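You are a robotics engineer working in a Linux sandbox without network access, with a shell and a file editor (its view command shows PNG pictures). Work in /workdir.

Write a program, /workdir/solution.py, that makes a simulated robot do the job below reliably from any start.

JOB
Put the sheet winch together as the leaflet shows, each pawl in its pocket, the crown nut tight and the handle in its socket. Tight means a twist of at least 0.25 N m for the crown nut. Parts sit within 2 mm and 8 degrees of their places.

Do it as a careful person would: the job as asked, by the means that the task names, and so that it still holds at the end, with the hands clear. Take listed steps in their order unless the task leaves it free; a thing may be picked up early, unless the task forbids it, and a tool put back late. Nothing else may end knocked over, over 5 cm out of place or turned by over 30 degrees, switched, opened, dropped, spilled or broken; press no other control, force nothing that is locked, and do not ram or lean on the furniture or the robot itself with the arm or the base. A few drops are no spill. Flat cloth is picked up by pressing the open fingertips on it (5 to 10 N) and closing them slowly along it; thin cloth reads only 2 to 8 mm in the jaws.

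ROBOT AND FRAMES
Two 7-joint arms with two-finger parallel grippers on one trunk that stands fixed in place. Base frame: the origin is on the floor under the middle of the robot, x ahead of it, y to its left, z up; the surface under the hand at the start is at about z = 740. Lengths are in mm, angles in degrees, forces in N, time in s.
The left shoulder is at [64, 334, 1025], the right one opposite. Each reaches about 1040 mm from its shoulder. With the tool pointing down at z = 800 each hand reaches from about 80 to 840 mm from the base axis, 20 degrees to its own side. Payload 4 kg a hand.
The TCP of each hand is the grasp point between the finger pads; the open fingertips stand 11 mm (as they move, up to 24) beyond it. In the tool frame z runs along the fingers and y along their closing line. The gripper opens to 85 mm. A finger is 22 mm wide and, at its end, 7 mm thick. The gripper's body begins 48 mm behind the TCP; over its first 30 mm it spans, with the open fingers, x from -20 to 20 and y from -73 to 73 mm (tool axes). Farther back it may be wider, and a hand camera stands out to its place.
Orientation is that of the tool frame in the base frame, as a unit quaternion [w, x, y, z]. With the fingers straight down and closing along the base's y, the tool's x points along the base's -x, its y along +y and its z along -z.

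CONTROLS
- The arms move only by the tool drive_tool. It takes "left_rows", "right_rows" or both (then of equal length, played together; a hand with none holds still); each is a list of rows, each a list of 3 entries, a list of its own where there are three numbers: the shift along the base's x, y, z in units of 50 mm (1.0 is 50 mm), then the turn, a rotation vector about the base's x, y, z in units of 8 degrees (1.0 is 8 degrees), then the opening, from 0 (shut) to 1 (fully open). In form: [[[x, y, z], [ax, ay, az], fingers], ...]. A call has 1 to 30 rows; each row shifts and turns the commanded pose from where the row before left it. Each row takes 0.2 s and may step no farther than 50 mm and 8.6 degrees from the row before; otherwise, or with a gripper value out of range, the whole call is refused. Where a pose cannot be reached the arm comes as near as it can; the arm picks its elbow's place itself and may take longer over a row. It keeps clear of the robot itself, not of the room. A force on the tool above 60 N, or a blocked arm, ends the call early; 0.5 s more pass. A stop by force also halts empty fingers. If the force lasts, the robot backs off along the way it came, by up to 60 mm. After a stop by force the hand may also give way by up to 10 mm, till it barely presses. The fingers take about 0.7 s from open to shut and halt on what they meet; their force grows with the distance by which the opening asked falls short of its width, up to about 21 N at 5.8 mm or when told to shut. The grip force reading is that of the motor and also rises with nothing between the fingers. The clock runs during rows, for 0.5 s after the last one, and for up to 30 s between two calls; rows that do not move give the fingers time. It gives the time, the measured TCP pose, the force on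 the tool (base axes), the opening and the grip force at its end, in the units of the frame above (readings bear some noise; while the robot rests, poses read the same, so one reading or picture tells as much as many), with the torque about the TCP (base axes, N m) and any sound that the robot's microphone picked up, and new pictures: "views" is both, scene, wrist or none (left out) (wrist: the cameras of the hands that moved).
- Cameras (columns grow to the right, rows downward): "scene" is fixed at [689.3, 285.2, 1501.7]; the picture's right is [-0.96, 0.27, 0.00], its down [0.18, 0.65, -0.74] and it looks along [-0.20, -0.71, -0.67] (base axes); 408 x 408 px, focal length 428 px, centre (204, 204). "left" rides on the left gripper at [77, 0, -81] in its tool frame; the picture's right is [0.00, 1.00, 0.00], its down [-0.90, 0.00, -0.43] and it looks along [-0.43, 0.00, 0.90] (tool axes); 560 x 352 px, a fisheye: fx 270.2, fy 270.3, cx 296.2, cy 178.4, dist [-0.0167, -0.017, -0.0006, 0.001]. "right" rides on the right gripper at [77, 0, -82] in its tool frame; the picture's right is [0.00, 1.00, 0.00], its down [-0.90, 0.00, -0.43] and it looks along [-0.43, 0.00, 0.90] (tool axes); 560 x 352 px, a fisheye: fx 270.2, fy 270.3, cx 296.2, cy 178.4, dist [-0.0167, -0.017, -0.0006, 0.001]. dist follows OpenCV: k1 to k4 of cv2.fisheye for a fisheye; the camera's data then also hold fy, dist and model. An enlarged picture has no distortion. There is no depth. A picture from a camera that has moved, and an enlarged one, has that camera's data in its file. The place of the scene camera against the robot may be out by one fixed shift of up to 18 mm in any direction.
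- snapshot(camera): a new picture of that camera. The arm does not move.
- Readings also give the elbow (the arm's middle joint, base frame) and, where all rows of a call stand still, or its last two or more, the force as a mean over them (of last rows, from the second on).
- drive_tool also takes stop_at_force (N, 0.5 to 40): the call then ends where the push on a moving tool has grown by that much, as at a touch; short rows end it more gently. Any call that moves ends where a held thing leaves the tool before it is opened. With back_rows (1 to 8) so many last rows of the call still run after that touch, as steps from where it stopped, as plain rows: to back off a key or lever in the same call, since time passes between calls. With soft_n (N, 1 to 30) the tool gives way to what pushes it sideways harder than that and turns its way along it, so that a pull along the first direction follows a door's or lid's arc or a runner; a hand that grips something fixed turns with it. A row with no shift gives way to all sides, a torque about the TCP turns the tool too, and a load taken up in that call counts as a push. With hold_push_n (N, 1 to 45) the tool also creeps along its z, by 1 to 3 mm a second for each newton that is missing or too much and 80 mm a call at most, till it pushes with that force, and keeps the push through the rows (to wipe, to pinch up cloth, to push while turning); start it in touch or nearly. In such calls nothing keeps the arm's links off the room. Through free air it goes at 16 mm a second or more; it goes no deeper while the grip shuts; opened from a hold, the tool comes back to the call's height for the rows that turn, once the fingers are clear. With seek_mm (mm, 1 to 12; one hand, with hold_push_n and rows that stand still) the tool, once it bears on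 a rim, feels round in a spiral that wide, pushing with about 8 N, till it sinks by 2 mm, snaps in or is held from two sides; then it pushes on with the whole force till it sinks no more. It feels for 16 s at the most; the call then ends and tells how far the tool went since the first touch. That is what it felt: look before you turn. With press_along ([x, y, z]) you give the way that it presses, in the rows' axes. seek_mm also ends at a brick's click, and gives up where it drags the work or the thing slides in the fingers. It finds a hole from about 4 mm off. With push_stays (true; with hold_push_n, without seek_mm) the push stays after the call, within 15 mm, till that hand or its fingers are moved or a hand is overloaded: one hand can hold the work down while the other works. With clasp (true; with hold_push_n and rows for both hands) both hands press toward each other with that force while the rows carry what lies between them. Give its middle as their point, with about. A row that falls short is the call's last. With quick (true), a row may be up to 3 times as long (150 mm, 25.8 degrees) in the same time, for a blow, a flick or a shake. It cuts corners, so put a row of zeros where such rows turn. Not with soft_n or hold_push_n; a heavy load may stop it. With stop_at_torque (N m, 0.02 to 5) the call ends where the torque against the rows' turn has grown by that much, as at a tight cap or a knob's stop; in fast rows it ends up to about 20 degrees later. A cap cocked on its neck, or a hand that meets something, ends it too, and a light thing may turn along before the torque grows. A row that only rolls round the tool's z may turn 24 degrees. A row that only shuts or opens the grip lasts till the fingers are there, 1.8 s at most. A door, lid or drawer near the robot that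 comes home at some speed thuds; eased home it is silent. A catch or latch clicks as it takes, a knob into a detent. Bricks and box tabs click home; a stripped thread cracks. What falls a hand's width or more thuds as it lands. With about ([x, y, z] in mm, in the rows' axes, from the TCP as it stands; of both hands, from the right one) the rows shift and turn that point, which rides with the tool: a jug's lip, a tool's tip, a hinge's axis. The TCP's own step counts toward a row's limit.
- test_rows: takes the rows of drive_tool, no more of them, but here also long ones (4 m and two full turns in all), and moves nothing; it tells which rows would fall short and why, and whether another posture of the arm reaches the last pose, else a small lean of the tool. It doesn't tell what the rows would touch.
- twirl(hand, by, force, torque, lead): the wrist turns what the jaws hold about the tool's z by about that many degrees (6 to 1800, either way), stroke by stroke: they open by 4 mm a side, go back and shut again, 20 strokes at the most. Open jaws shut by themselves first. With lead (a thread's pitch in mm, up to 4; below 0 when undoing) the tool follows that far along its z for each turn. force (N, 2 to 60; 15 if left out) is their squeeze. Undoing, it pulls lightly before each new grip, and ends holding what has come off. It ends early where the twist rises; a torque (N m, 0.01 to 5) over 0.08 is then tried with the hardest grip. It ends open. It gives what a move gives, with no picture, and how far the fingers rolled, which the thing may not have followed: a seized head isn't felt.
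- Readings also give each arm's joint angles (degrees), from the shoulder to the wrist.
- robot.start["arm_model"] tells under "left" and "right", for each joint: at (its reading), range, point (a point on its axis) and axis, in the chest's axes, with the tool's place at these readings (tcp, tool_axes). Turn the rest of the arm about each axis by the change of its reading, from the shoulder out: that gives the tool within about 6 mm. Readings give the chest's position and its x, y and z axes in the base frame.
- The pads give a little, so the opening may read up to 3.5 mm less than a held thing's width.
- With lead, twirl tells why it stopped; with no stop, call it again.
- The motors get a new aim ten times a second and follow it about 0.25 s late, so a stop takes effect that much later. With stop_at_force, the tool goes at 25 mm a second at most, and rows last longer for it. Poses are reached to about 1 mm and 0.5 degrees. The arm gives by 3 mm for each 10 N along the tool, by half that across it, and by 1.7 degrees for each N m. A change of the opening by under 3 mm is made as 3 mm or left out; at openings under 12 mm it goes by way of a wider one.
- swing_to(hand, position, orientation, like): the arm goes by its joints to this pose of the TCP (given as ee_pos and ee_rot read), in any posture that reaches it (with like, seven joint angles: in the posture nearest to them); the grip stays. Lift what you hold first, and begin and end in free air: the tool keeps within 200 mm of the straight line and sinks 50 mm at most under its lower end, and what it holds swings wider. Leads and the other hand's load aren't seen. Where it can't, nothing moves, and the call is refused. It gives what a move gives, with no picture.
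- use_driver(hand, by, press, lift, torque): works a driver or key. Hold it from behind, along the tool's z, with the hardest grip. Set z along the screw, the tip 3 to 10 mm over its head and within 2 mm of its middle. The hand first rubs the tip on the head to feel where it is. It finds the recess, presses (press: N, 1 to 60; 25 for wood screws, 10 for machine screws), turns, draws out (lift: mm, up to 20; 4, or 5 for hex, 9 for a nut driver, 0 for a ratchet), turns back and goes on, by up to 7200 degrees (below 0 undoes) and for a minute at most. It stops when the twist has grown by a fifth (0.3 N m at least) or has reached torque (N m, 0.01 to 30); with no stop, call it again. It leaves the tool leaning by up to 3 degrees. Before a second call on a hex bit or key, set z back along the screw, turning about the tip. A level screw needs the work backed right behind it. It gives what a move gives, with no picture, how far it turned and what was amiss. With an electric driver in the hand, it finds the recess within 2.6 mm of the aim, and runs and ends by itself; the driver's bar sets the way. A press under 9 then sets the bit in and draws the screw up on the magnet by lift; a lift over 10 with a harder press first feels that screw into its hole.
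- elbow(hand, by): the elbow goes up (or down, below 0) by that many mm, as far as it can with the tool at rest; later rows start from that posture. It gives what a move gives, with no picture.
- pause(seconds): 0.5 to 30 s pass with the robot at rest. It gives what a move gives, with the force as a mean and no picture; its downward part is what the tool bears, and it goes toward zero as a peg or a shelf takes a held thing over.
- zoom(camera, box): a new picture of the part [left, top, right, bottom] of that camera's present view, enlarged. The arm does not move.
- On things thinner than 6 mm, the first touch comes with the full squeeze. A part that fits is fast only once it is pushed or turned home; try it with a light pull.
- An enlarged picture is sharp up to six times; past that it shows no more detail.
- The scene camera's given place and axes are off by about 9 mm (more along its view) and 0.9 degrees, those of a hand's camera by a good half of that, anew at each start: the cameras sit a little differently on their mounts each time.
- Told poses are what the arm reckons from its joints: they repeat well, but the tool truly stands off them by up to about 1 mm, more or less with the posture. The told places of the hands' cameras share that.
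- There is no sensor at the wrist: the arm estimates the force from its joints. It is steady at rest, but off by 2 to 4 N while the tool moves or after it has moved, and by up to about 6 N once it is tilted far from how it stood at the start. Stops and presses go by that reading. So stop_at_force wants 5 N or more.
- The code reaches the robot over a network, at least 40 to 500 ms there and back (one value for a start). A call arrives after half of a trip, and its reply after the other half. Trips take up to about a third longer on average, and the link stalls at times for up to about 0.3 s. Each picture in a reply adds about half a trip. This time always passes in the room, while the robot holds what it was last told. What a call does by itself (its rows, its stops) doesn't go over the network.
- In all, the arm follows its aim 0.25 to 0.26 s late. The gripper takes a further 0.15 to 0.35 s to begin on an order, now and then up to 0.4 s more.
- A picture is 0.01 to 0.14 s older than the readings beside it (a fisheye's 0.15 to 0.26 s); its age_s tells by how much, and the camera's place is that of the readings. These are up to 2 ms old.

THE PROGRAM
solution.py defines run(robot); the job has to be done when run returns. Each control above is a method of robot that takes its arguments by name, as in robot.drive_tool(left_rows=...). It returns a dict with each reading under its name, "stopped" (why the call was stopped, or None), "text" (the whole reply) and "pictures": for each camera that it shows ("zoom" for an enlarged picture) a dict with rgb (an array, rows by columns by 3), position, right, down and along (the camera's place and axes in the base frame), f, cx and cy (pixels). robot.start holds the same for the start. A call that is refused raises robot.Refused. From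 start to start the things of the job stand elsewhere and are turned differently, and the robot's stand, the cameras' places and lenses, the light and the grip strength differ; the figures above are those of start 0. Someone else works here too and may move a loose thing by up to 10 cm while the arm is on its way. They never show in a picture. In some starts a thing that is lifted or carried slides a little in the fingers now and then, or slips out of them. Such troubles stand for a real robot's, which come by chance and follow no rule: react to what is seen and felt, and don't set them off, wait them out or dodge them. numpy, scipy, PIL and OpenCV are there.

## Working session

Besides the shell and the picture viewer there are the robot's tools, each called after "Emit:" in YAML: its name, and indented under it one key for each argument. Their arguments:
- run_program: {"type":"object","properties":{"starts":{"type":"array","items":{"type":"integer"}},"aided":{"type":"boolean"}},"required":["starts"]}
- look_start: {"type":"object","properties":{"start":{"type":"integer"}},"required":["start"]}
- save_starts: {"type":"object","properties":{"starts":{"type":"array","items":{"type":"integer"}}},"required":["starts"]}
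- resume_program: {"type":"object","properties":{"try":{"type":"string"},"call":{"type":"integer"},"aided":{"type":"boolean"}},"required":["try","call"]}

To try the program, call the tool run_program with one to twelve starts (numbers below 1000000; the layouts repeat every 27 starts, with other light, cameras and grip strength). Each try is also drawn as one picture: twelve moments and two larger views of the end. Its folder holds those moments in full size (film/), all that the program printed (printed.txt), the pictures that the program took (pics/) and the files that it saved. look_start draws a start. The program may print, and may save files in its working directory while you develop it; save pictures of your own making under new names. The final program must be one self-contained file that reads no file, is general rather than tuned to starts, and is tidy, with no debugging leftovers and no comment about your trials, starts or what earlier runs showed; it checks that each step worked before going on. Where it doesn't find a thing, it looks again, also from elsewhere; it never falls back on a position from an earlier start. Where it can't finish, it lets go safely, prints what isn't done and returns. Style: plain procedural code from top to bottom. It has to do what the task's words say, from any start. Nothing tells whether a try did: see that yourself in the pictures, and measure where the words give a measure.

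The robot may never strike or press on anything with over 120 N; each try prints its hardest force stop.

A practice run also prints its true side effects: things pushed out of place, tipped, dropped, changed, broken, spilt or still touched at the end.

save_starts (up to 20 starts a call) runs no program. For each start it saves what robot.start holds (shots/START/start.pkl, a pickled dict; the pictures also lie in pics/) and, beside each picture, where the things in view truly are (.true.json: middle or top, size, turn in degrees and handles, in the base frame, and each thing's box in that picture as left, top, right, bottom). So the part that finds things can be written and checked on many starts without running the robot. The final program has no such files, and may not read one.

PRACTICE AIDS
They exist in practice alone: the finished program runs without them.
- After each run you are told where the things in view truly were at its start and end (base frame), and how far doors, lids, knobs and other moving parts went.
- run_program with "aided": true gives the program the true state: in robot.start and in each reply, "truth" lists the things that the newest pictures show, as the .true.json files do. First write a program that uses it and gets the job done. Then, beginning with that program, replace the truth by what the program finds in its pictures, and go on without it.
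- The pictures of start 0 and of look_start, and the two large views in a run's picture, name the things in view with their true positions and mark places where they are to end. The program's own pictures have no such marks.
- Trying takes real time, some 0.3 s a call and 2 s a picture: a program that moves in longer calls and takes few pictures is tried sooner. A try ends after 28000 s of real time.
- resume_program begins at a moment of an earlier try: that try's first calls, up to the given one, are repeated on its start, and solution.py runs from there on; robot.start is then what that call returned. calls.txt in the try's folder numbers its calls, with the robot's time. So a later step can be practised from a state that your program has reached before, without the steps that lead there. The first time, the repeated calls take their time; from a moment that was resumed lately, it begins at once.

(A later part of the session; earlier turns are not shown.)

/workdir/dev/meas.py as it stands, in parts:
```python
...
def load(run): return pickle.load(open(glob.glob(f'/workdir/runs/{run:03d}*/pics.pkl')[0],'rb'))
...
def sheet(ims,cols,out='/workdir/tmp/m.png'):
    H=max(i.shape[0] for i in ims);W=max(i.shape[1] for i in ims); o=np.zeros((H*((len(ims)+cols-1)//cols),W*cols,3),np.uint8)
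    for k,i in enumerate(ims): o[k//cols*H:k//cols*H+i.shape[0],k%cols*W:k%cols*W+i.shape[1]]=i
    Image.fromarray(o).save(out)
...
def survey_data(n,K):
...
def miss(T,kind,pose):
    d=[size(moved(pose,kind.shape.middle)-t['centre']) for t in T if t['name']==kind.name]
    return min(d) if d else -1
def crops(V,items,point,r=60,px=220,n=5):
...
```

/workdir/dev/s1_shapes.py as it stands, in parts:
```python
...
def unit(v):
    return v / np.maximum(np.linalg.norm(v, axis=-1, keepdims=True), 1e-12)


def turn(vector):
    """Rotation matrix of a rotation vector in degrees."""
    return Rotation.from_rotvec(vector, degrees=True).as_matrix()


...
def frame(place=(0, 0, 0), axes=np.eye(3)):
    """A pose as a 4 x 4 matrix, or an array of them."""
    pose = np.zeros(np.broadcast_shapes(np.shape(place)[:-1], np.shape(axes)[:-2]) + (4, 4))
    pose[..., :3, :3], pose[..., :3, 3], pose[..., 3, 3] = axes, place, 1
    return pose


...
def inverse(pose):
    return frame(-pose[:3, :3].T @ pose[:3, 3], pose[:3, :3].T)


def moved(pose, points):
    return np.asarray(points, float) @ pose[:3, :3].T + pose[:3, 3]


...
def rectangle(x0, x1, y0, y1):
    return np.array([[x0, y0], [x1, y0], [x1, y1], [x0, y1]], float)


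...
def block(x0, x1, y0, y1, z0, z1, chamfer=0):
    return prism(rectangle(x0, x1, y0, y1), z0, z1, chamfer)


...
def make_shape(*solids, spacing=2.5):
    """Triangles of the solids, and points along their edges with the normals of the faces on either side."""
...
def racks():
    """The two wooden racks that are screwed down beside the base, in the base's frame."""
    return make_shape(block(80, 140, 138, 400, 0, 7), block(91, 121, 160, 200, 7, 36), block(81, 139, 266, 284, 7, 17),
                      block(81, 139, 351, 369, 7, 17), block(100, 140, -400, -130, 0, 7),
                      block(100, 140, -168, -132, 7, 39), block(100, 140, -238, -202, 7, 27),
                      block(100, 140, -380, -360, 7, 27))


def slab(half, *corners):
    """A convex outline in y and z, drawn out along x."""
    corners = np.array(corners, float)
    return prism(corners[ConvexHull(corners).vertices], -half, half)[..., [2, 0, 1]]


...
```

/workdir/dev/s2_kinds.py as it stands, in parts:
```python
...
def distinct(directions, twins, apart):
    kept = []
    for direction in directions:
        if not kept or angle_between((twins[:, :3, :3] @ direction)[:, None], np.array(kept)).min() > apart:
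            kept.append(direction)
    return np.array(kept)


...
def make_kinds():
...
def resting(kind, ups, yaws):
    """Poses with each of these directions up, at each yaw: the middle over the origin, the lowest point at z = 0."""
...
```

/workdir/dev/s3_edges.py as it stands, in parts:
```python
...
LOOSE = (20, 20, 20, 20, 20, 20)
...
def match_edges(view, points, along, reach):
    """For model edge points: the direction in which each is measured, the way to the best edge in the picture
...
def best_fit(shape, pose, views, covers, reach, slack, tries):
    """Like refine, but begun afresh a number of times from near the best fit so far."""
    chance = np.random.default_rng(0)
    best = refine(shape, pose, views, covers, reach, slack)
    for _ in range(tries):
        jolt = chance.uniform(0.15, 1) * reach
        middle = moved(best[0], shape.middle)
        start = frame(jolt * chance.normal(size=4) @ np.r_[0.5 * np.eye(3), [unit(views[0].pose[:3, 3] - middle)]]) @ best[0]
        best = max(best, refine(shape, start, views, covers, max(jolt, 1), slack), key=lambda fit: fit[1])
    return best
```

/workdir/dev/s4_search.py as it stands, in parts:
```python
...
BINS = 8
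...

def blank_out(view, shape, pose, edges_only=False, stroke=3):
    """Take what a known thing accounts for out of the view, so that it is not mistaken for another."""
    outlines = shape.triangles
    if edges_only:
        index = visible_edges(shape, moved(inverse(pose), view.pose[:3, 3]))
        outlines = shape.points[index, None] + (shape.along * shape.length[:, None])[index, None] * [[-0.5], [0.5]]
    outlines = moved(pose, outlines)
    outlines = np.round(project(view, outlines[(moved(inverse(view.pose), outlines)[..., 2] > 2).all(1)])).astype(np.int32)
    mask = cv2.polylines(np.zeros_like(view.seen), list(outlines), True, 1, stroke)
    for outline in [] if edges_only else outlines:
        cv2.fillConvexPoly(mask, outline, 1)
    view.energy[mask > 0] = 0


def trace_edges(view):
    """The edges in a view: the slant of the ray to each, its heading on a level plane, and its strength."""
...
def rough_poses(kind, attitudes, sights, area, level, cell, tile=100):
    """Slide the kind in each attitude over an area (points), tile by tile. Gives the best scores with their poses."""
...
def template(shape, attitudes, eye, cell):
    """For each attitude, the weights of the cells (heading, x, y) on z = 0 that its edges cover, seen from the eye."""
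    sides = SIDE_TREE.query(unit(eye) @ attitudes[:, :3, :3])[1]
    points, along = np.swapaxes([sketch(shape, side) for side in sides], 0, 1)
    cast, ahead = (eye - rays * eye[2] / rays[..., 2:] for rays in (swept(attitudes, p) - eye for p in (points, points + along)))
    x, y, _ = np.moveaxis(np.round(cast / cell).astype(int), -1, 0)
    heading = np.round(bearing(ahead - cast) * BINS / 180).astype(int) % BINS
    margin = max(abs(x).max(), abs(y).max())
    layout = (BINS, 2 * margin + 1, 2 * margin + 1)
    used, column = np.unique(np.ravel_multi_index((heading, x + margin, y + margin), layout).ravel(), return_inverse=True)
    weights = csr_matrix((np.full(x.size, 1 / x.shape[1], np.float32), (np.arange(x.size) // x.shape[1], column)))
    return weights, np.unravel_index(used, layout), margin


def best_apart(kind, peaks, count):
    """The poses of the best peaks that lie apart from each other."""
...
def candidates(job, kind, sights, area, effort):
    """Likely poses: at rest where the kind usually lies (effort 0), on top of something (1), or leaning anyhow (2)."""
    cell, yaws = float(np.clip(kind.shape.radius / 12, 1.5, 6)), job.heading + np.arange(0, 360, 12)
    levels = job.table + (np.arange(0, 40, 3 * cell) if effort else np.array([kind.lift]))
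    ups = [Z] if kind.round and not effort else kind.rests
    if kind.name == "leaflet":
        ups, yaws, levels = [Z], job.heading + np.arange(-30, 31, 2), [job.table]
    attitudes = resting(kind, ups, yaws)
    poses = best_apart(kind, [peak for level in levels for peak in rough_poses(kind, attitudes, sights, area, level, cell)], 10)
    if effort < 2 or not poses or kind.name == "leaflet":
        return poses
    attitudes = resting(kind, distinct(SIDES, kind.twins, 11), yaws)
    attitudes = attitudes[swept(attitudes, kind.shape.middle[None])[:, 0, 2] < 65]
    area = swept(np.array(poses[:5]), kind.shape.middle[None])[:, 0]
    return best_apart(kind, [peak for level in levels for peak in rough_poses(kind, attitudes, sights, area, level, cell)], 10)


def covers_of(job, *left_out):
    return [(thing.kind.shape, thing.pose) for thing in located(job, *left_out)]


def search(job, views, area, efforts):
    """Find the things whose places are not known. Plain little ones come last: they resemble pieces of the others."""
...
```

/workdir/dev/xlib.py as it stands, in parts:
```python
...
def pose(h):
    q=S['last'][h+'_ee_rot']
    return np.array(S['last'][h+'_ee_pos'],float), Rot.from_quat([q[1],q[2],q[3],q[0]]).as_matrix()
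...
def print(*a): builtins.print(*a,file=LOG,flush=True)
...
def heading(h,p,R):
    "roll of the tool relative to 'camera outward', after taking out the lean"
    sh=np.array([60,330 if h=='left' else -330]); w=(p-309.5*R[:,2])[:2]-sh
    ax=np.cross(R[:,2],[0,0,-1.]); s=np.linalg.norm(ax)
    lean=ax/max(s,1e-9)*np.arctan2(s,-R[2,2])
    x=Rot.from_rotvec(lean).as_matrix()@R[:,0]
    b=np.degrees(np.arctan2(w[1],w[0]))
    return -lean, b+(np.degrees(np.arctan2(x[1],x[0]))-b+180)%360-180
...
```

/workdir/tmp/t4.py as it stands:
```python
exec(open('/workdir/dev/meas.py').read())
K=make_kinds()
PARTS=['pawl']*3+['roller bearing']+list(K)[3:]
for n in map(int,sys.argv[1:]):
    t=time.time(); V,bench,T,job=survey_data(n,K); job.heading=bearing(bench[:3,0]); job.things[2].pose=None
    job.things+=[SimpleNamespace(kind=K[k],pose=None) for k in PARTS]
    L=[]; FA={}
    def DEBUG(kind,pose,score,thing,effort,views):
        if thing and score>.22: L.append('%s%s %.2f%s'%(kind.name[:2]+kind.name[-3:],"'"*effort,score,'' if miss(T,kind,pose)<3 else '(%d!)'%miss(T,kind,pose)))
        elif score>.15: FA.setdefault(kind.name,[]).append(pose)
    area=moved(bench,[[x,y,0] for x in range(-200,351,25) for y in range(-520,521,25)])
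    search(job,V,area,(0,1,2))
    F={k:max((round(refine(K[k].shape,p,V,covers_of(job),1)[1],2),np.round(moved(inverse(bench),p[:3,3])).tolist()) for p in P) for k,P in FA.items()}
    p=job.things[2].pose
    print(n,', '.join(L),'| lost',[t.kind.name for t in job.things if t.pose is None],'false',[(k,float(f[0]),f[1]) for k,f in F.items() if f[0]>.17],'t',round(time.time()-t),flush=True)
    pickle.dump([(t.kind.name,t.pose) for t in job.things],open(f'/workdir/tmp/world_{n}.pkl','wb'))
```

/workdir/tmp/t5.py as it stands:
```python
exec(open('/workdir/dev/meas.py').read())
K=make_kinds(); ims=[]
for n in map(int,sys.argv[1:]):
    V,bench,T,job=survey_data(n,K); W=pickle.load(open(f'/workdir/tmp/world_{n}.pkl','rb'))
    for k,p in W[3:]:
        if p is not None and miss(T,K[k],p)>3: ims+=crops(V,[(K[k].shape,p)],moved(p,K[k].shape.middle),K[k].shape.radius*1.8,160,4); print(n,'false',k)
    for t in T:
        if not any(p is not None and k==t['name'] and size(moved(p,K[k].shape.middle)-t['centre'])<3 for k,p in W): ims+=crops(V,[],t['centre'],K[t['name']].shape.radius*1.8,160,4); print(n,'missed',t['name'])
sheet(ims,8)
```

```bash
cd /workdir; python - <<'E'
s=open('dev/s4_search.py').read()
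s=s.replace('''    weights = csr_matrix((np.full(x.size, 1 / x.shape[1], np.float32), (np.arange(x.size) // x.shape[1], column)))
''','''    rarity = 1 / (5 + np.take_along_axis((heading[..., None] == np.arange(BINS)).sum(1), heading, 1))
    rarity /= rarity.sum(1, keepdims=True)
    weights = csr_matrix((rarity.ravel(), (np.arange(x.size) // x.shape[1], column)), dtype=np.float32)
''').replace("level, cell)], 10)","level, cell)], 15)")
open('dev/s4_search.py','w').write(s)
E
export OMP_NUM_THREADS=1; (python tmp/t4.py 27 46 > tmp/a.txt &  python tmp/t4.py 36 41 > tmp/b.txt; wait); cat tmp/a.txt tmp/b.txt;  python tmp/t5.py 27 46 36 41 | tr '\n' ';'
```

```text
27 lelet 0.52, becer 0.73, roing 0.59, sting 0.59, drrum 0.58, spdle 0.57, roing 0.56, crjaw 0.56, crnut 0.56, wijaw 0.51, hadle 0.51, fearm 0.27(526!), fearm 0.23(177!), fearm 0.23(93!), fearm 0.23(504!), fearm 0.23(518!), fearm' 0.48, nyher 0.64, thher 0.63, paawl 0.46, paawl 0.43, paawl 0.33, paawl 0.33 | lost [] false [('pawl', 0.2, [-267.0, -241.0, 3.0])] t 64
46 lelet 0.43, becer 0.73, sting 0.67, crjaw 0.62, roing 0.61, wijaw 0.60, crnut 0.59, drrum 0.58, spdle 0.57, roing 0.55, hadle 0.52, fearm 0.25(505!), fearm 0.23(120!), fearm 0.23(502!), fearm 0.22(490!), fearm' 0.25(129!), fearm' 0.23(207!), fearm' 0.23(120!), fearm' 0.23(113!), fearm'' 0.26(125!), fearm'' 0.24(124!), fearm'' 0.24(135!), fearm'' 0.24(207!), fearm'' 0.23(215!), fearm'' 0.23(128!), thher 0.63, nyher 0.63, paawl 0.56, paawl 0.54, paawl 0.53, paawl 0.52 | lost ['feeder arm'] false [('handle', 0.21, [413.0, -149.0, 21.0]), ('drum', 0.18, [-271.0, 297.0, 17.0])] t 123
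36 lelet 0.57, crnut 0.67, becer 0.62, sting 0.62, wijaw 0.57, hadle 0.52, spdle 0.52, crjaw 0.50, roing 0.50, roing 0.47, drrum 0.36, fearm 0.26(432!), fearm' 0.44, thher 0.50, nyher 0.48, paawl 0.49, paawl 0.47, paawl 0.36, paawl 0.33 | lost [] false [] t 70
41 lelet 0.62, becer 0.72, wijaw 0.63, crjaw 0.61, roing 0.60, crnut 0.58, spdle 0.58, drrum 0.57, roing 0.54, sting 0.50, hadle 0.49, fearm 0.49, nyher 0.59, thher 0.58, paawl 0.49, paawl 0.48, paawl 0.44, paawl 0.28(115!) | lost [] false [] t 41
46 missed feeder arm;41 false pawl;41 missed pawl;
```

View /workdir/tmp/m.png

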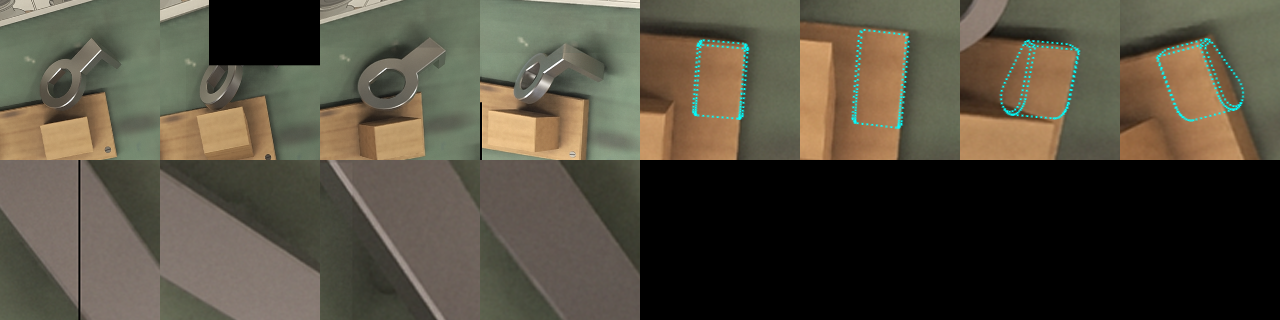

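```bash
cd /workdir; cat > tmp/t3.py <<'E'
exec(open('/workdir/dev/meas.py').read())
K=make_kinds()
V,bench,T,job=survey_data(46,K); job.heading=0
B=np.array([(80, 140, 138, 400, 0, 7), (91, 121, 160, 200, 7, 36), (81, 139, 266, 284, 7, 17),(81, 139, 351, 369, 7, 17), (100, 140, -400, -130, 0, 7),(100, 140, -168, -132, 7, 39), (100, 140, -238, -202, 7, 27),(100, 140, -380, -360, 7, 27)],float)
V2,b2,_,_=survey_data(49,K)
def sc(b):
    P=[];A=[]
    c=np.c_[rectangle(*b[:4]),[b[5]]*4]
    for p,q in zip(c,np.roll(c,-1,0)): P+=list(np.linspace(p,q,20)[1:-1]); A+=[unit(q-p)]*18
    s=0
    for W,be in((V,bench),(V2,b2)):
      for v in W:
        d,o,st,px=match_edges(v,moved(be,P),np.array(A)@be[:3,:3].T,1); s+=np.sum(st**2*np.exp(-(o/.9)**2))
    return s
for b in B:
    for it in range(2):
      for k in (0,1,2,3,5):
        ds=np.arange(-3,3.1,.5); b[k]+=ds[np.argmax([sc(b+d*np.eye(6)[k]) for d in ds])]
    print(b)
job.things=[SimpleNamespace(kind=K[k],pose=p) for k,p in pickle.load(open('/workdir/tmp/world_46.pkl','rb'))]
area=moved(bench,[[x,y,0] for x in range(-200,351,25) for y in range(-520,521,25)])
search(job,V,area,()); sights=[(v,trace_edges(v)) for v in V]; k=K['feeder arm']
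for ups in (k.rests,distinct(SIDES,k.twins,18)):
  t=time.time(); A=resting(k,ups,np.arange(0,360,15)); P=rough_poses(k,A,sights,area,744,4); print(len(A),time.time()-t)
  print([(round(float([a for a,b in P if b is p][0]),2),np.round(moved(inverse(bench)@p,k.shape.middle))[:2].tolist(),np.round(p[2,:3],1).tolist()) for p in best_apart(k,P,10)],[moved(inverse(bench),t['centre']) for t in T if t['name']==k.name])
E
export OMP_NUM_THREADS=1; python tmp/t3.py
```

```text
[ 80.  140.  140.5 400.5   0.    6.5]
[ 91.  121.  160.5 200.5   7.   35. ]
[ 81.  139.  266.5 284.    7.   16. ]
[ 81.  139.  351.5 369.5   7.   16. ]
[ 100.   140.  -400.  -129.5    0.     6.5]
[ 100.   140.  -168.  -131.5    7.    38.5]
[ 100.   140.  -237.5 -202.     7.    27. ]
[ 100.   140.  -380.  -360.     7.    26.5]
192 2.1725189685821533
[(0.27, [-122.0, 54.0], [0.0, 0.0, -1.0]), (0.26, [162.0, 162.0], [-0.4, 0.0, 0.9]), (0.23, [234.0, 582.0], [0.0, -0.9, 0.5]), (0.23, [202.0, 578.0], [0.0, 0.9, 0.5]), (0.22, [-102.0, 42.0], [0.0, 0.0, -1.0]), (0.22, [-62.0, -234.0], [0.0, 0.0, -1.0]), (0.22, [2.0, -222.0], [0.3, -1.0, 0.0]), (0.22, [118.0, 238.0], [0.0, -0.9, 0.5]), (0.21, [-70.0, -222.0], [0.0, 0.0, -1.0]), (0.21, [90.0, 578.0], [0.0, 0.9, 0.5])] [array([154., 160.,  10.])]
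2280 12.166662454605103
[(0.32, [158.0, 162.0], [-0.4, 0.3, 0.9]), (0.29, [162.0, 178.0], [-0.3, -0.5, -0.8]), (0.28, [-106.0, 50.0], [0.0, 0.0, -1.0]), (0.28, [-126.0, 38.0], [0.0, 0.0, -1.0]), (0.26, [298.0, 574.0], [-0.5, 0.8, 0.3]), (0.25, [90.0, 574.0], [-0.2, -0.9, 0.3]), (0.25, [198.0, 574.0], [0.2, 0.9, 0.4]), (0.25, [210.0, 570.0], [0.9, 0.1, 0.4]), (0.25, [-58.0, -238.0], [0.0, 0.0, -1.0]), (0.24, [350.0, 566.0], [0.9, 0.1, 0.4])] [array([154., 160.,  10.])]
```

```bash
cd /workdir; python - <<'E'
s=open('dev/s1_shapes.py').read()
a=s.index("    return make_shape(block(80, 140, 138"); b=s.index("def slab")
s=s[:a]+'''    return make_shape(block(80, 140, 140, 400, 0, 6.5), block(91, 121, 160, 200, 6, 35), block(81, 139, 266, 284, 6, 16.5),
                      block(81, 139, 351, 369, 6, 16.5), block(100, 140, -400, -130, 0, 6.5),
                      block(100, 140, -168, -132, 6, 38.5), block(100, 140, -238, -202, 6, 27),
                      block(100, 140, -380, -360, 6, 26.5))


'''+s[b:]
open('dev/s1_shapes.py','w').write(s)
s=open('dev/s3_edges.py').read()
a=s.index("        jolt = chance.uniform"); b=s.index("        best = max(best")
s=s[:a]+'''        jolt, middle = chance.uniform(0.15, 1) * reach, moved(best[0], shape.middle)
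        axes = turn(np.minimum(40 * jolt / shape.radius, np.divide(slack[3:], 3)) * chance.normal(size=3))
        shift = jolt * (0.4 * chance.normal(size=3) + 0.7 * chance.normal() * unit(views[0].pose[:3, 3] - middle))
        start = frame(middle + shift - axes @ middle, axes) @ best[0]
'''+s[b:]
open('dev/s3_edges.py','w').write(s)
s=open('dev/s4_search.py').read()
s=s.replace("edges_only=False, stroke=3","edges_only=False, stroke=5")
open('dev/s4_search.py','w').write(s)
s=open('tmp/t3.py').read()
s=s[:s.index('B=np.array')]+s[s.index('job.things='):s.index('for ups in')]+'''
C=candidates(job,k,sights,area,2); ims=[]
V0=survey_data(46,K)[0]
for p in C:
    if miss(T,k,p)<40:
        print(np.round(p[2,:3],2),round(miss(T,k,p)),[[round(float(best_fit(k.shape,p,V,covers_of(job),r,LOOSE,n)[1]),2) for n in (0,4,12)] for r in (3,5.7,9)])
        if len(ims)<12: ims+=crops(V,[(k.shape,p)],moved(p,k.shape.middle),60,200,3)+crops(V,[(k.shape,best_fit(k.shape,p,V,covers_of(job),5.7,LOOSE,12)[0])],moved(p,k.shape.middle),60,200,3)
sheet(ims,6)
'''
open('tmp/t3.py','w').write(s)
E
export OMP_NUM_THREADS=1; python tmp/t3.py
```

```text
[-0.33  0.56  0.76] 3 [[0.51, 0.51, 0.52], [0.51, 0.51, 0.51], [0.51, 0.52, 0.52]]
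[ 0.  0. -1.] 29 [[0.11, 0.18, 0.23], [0.16, 0.23, 0.23], [0.18, 0.38, 0.38]]
```

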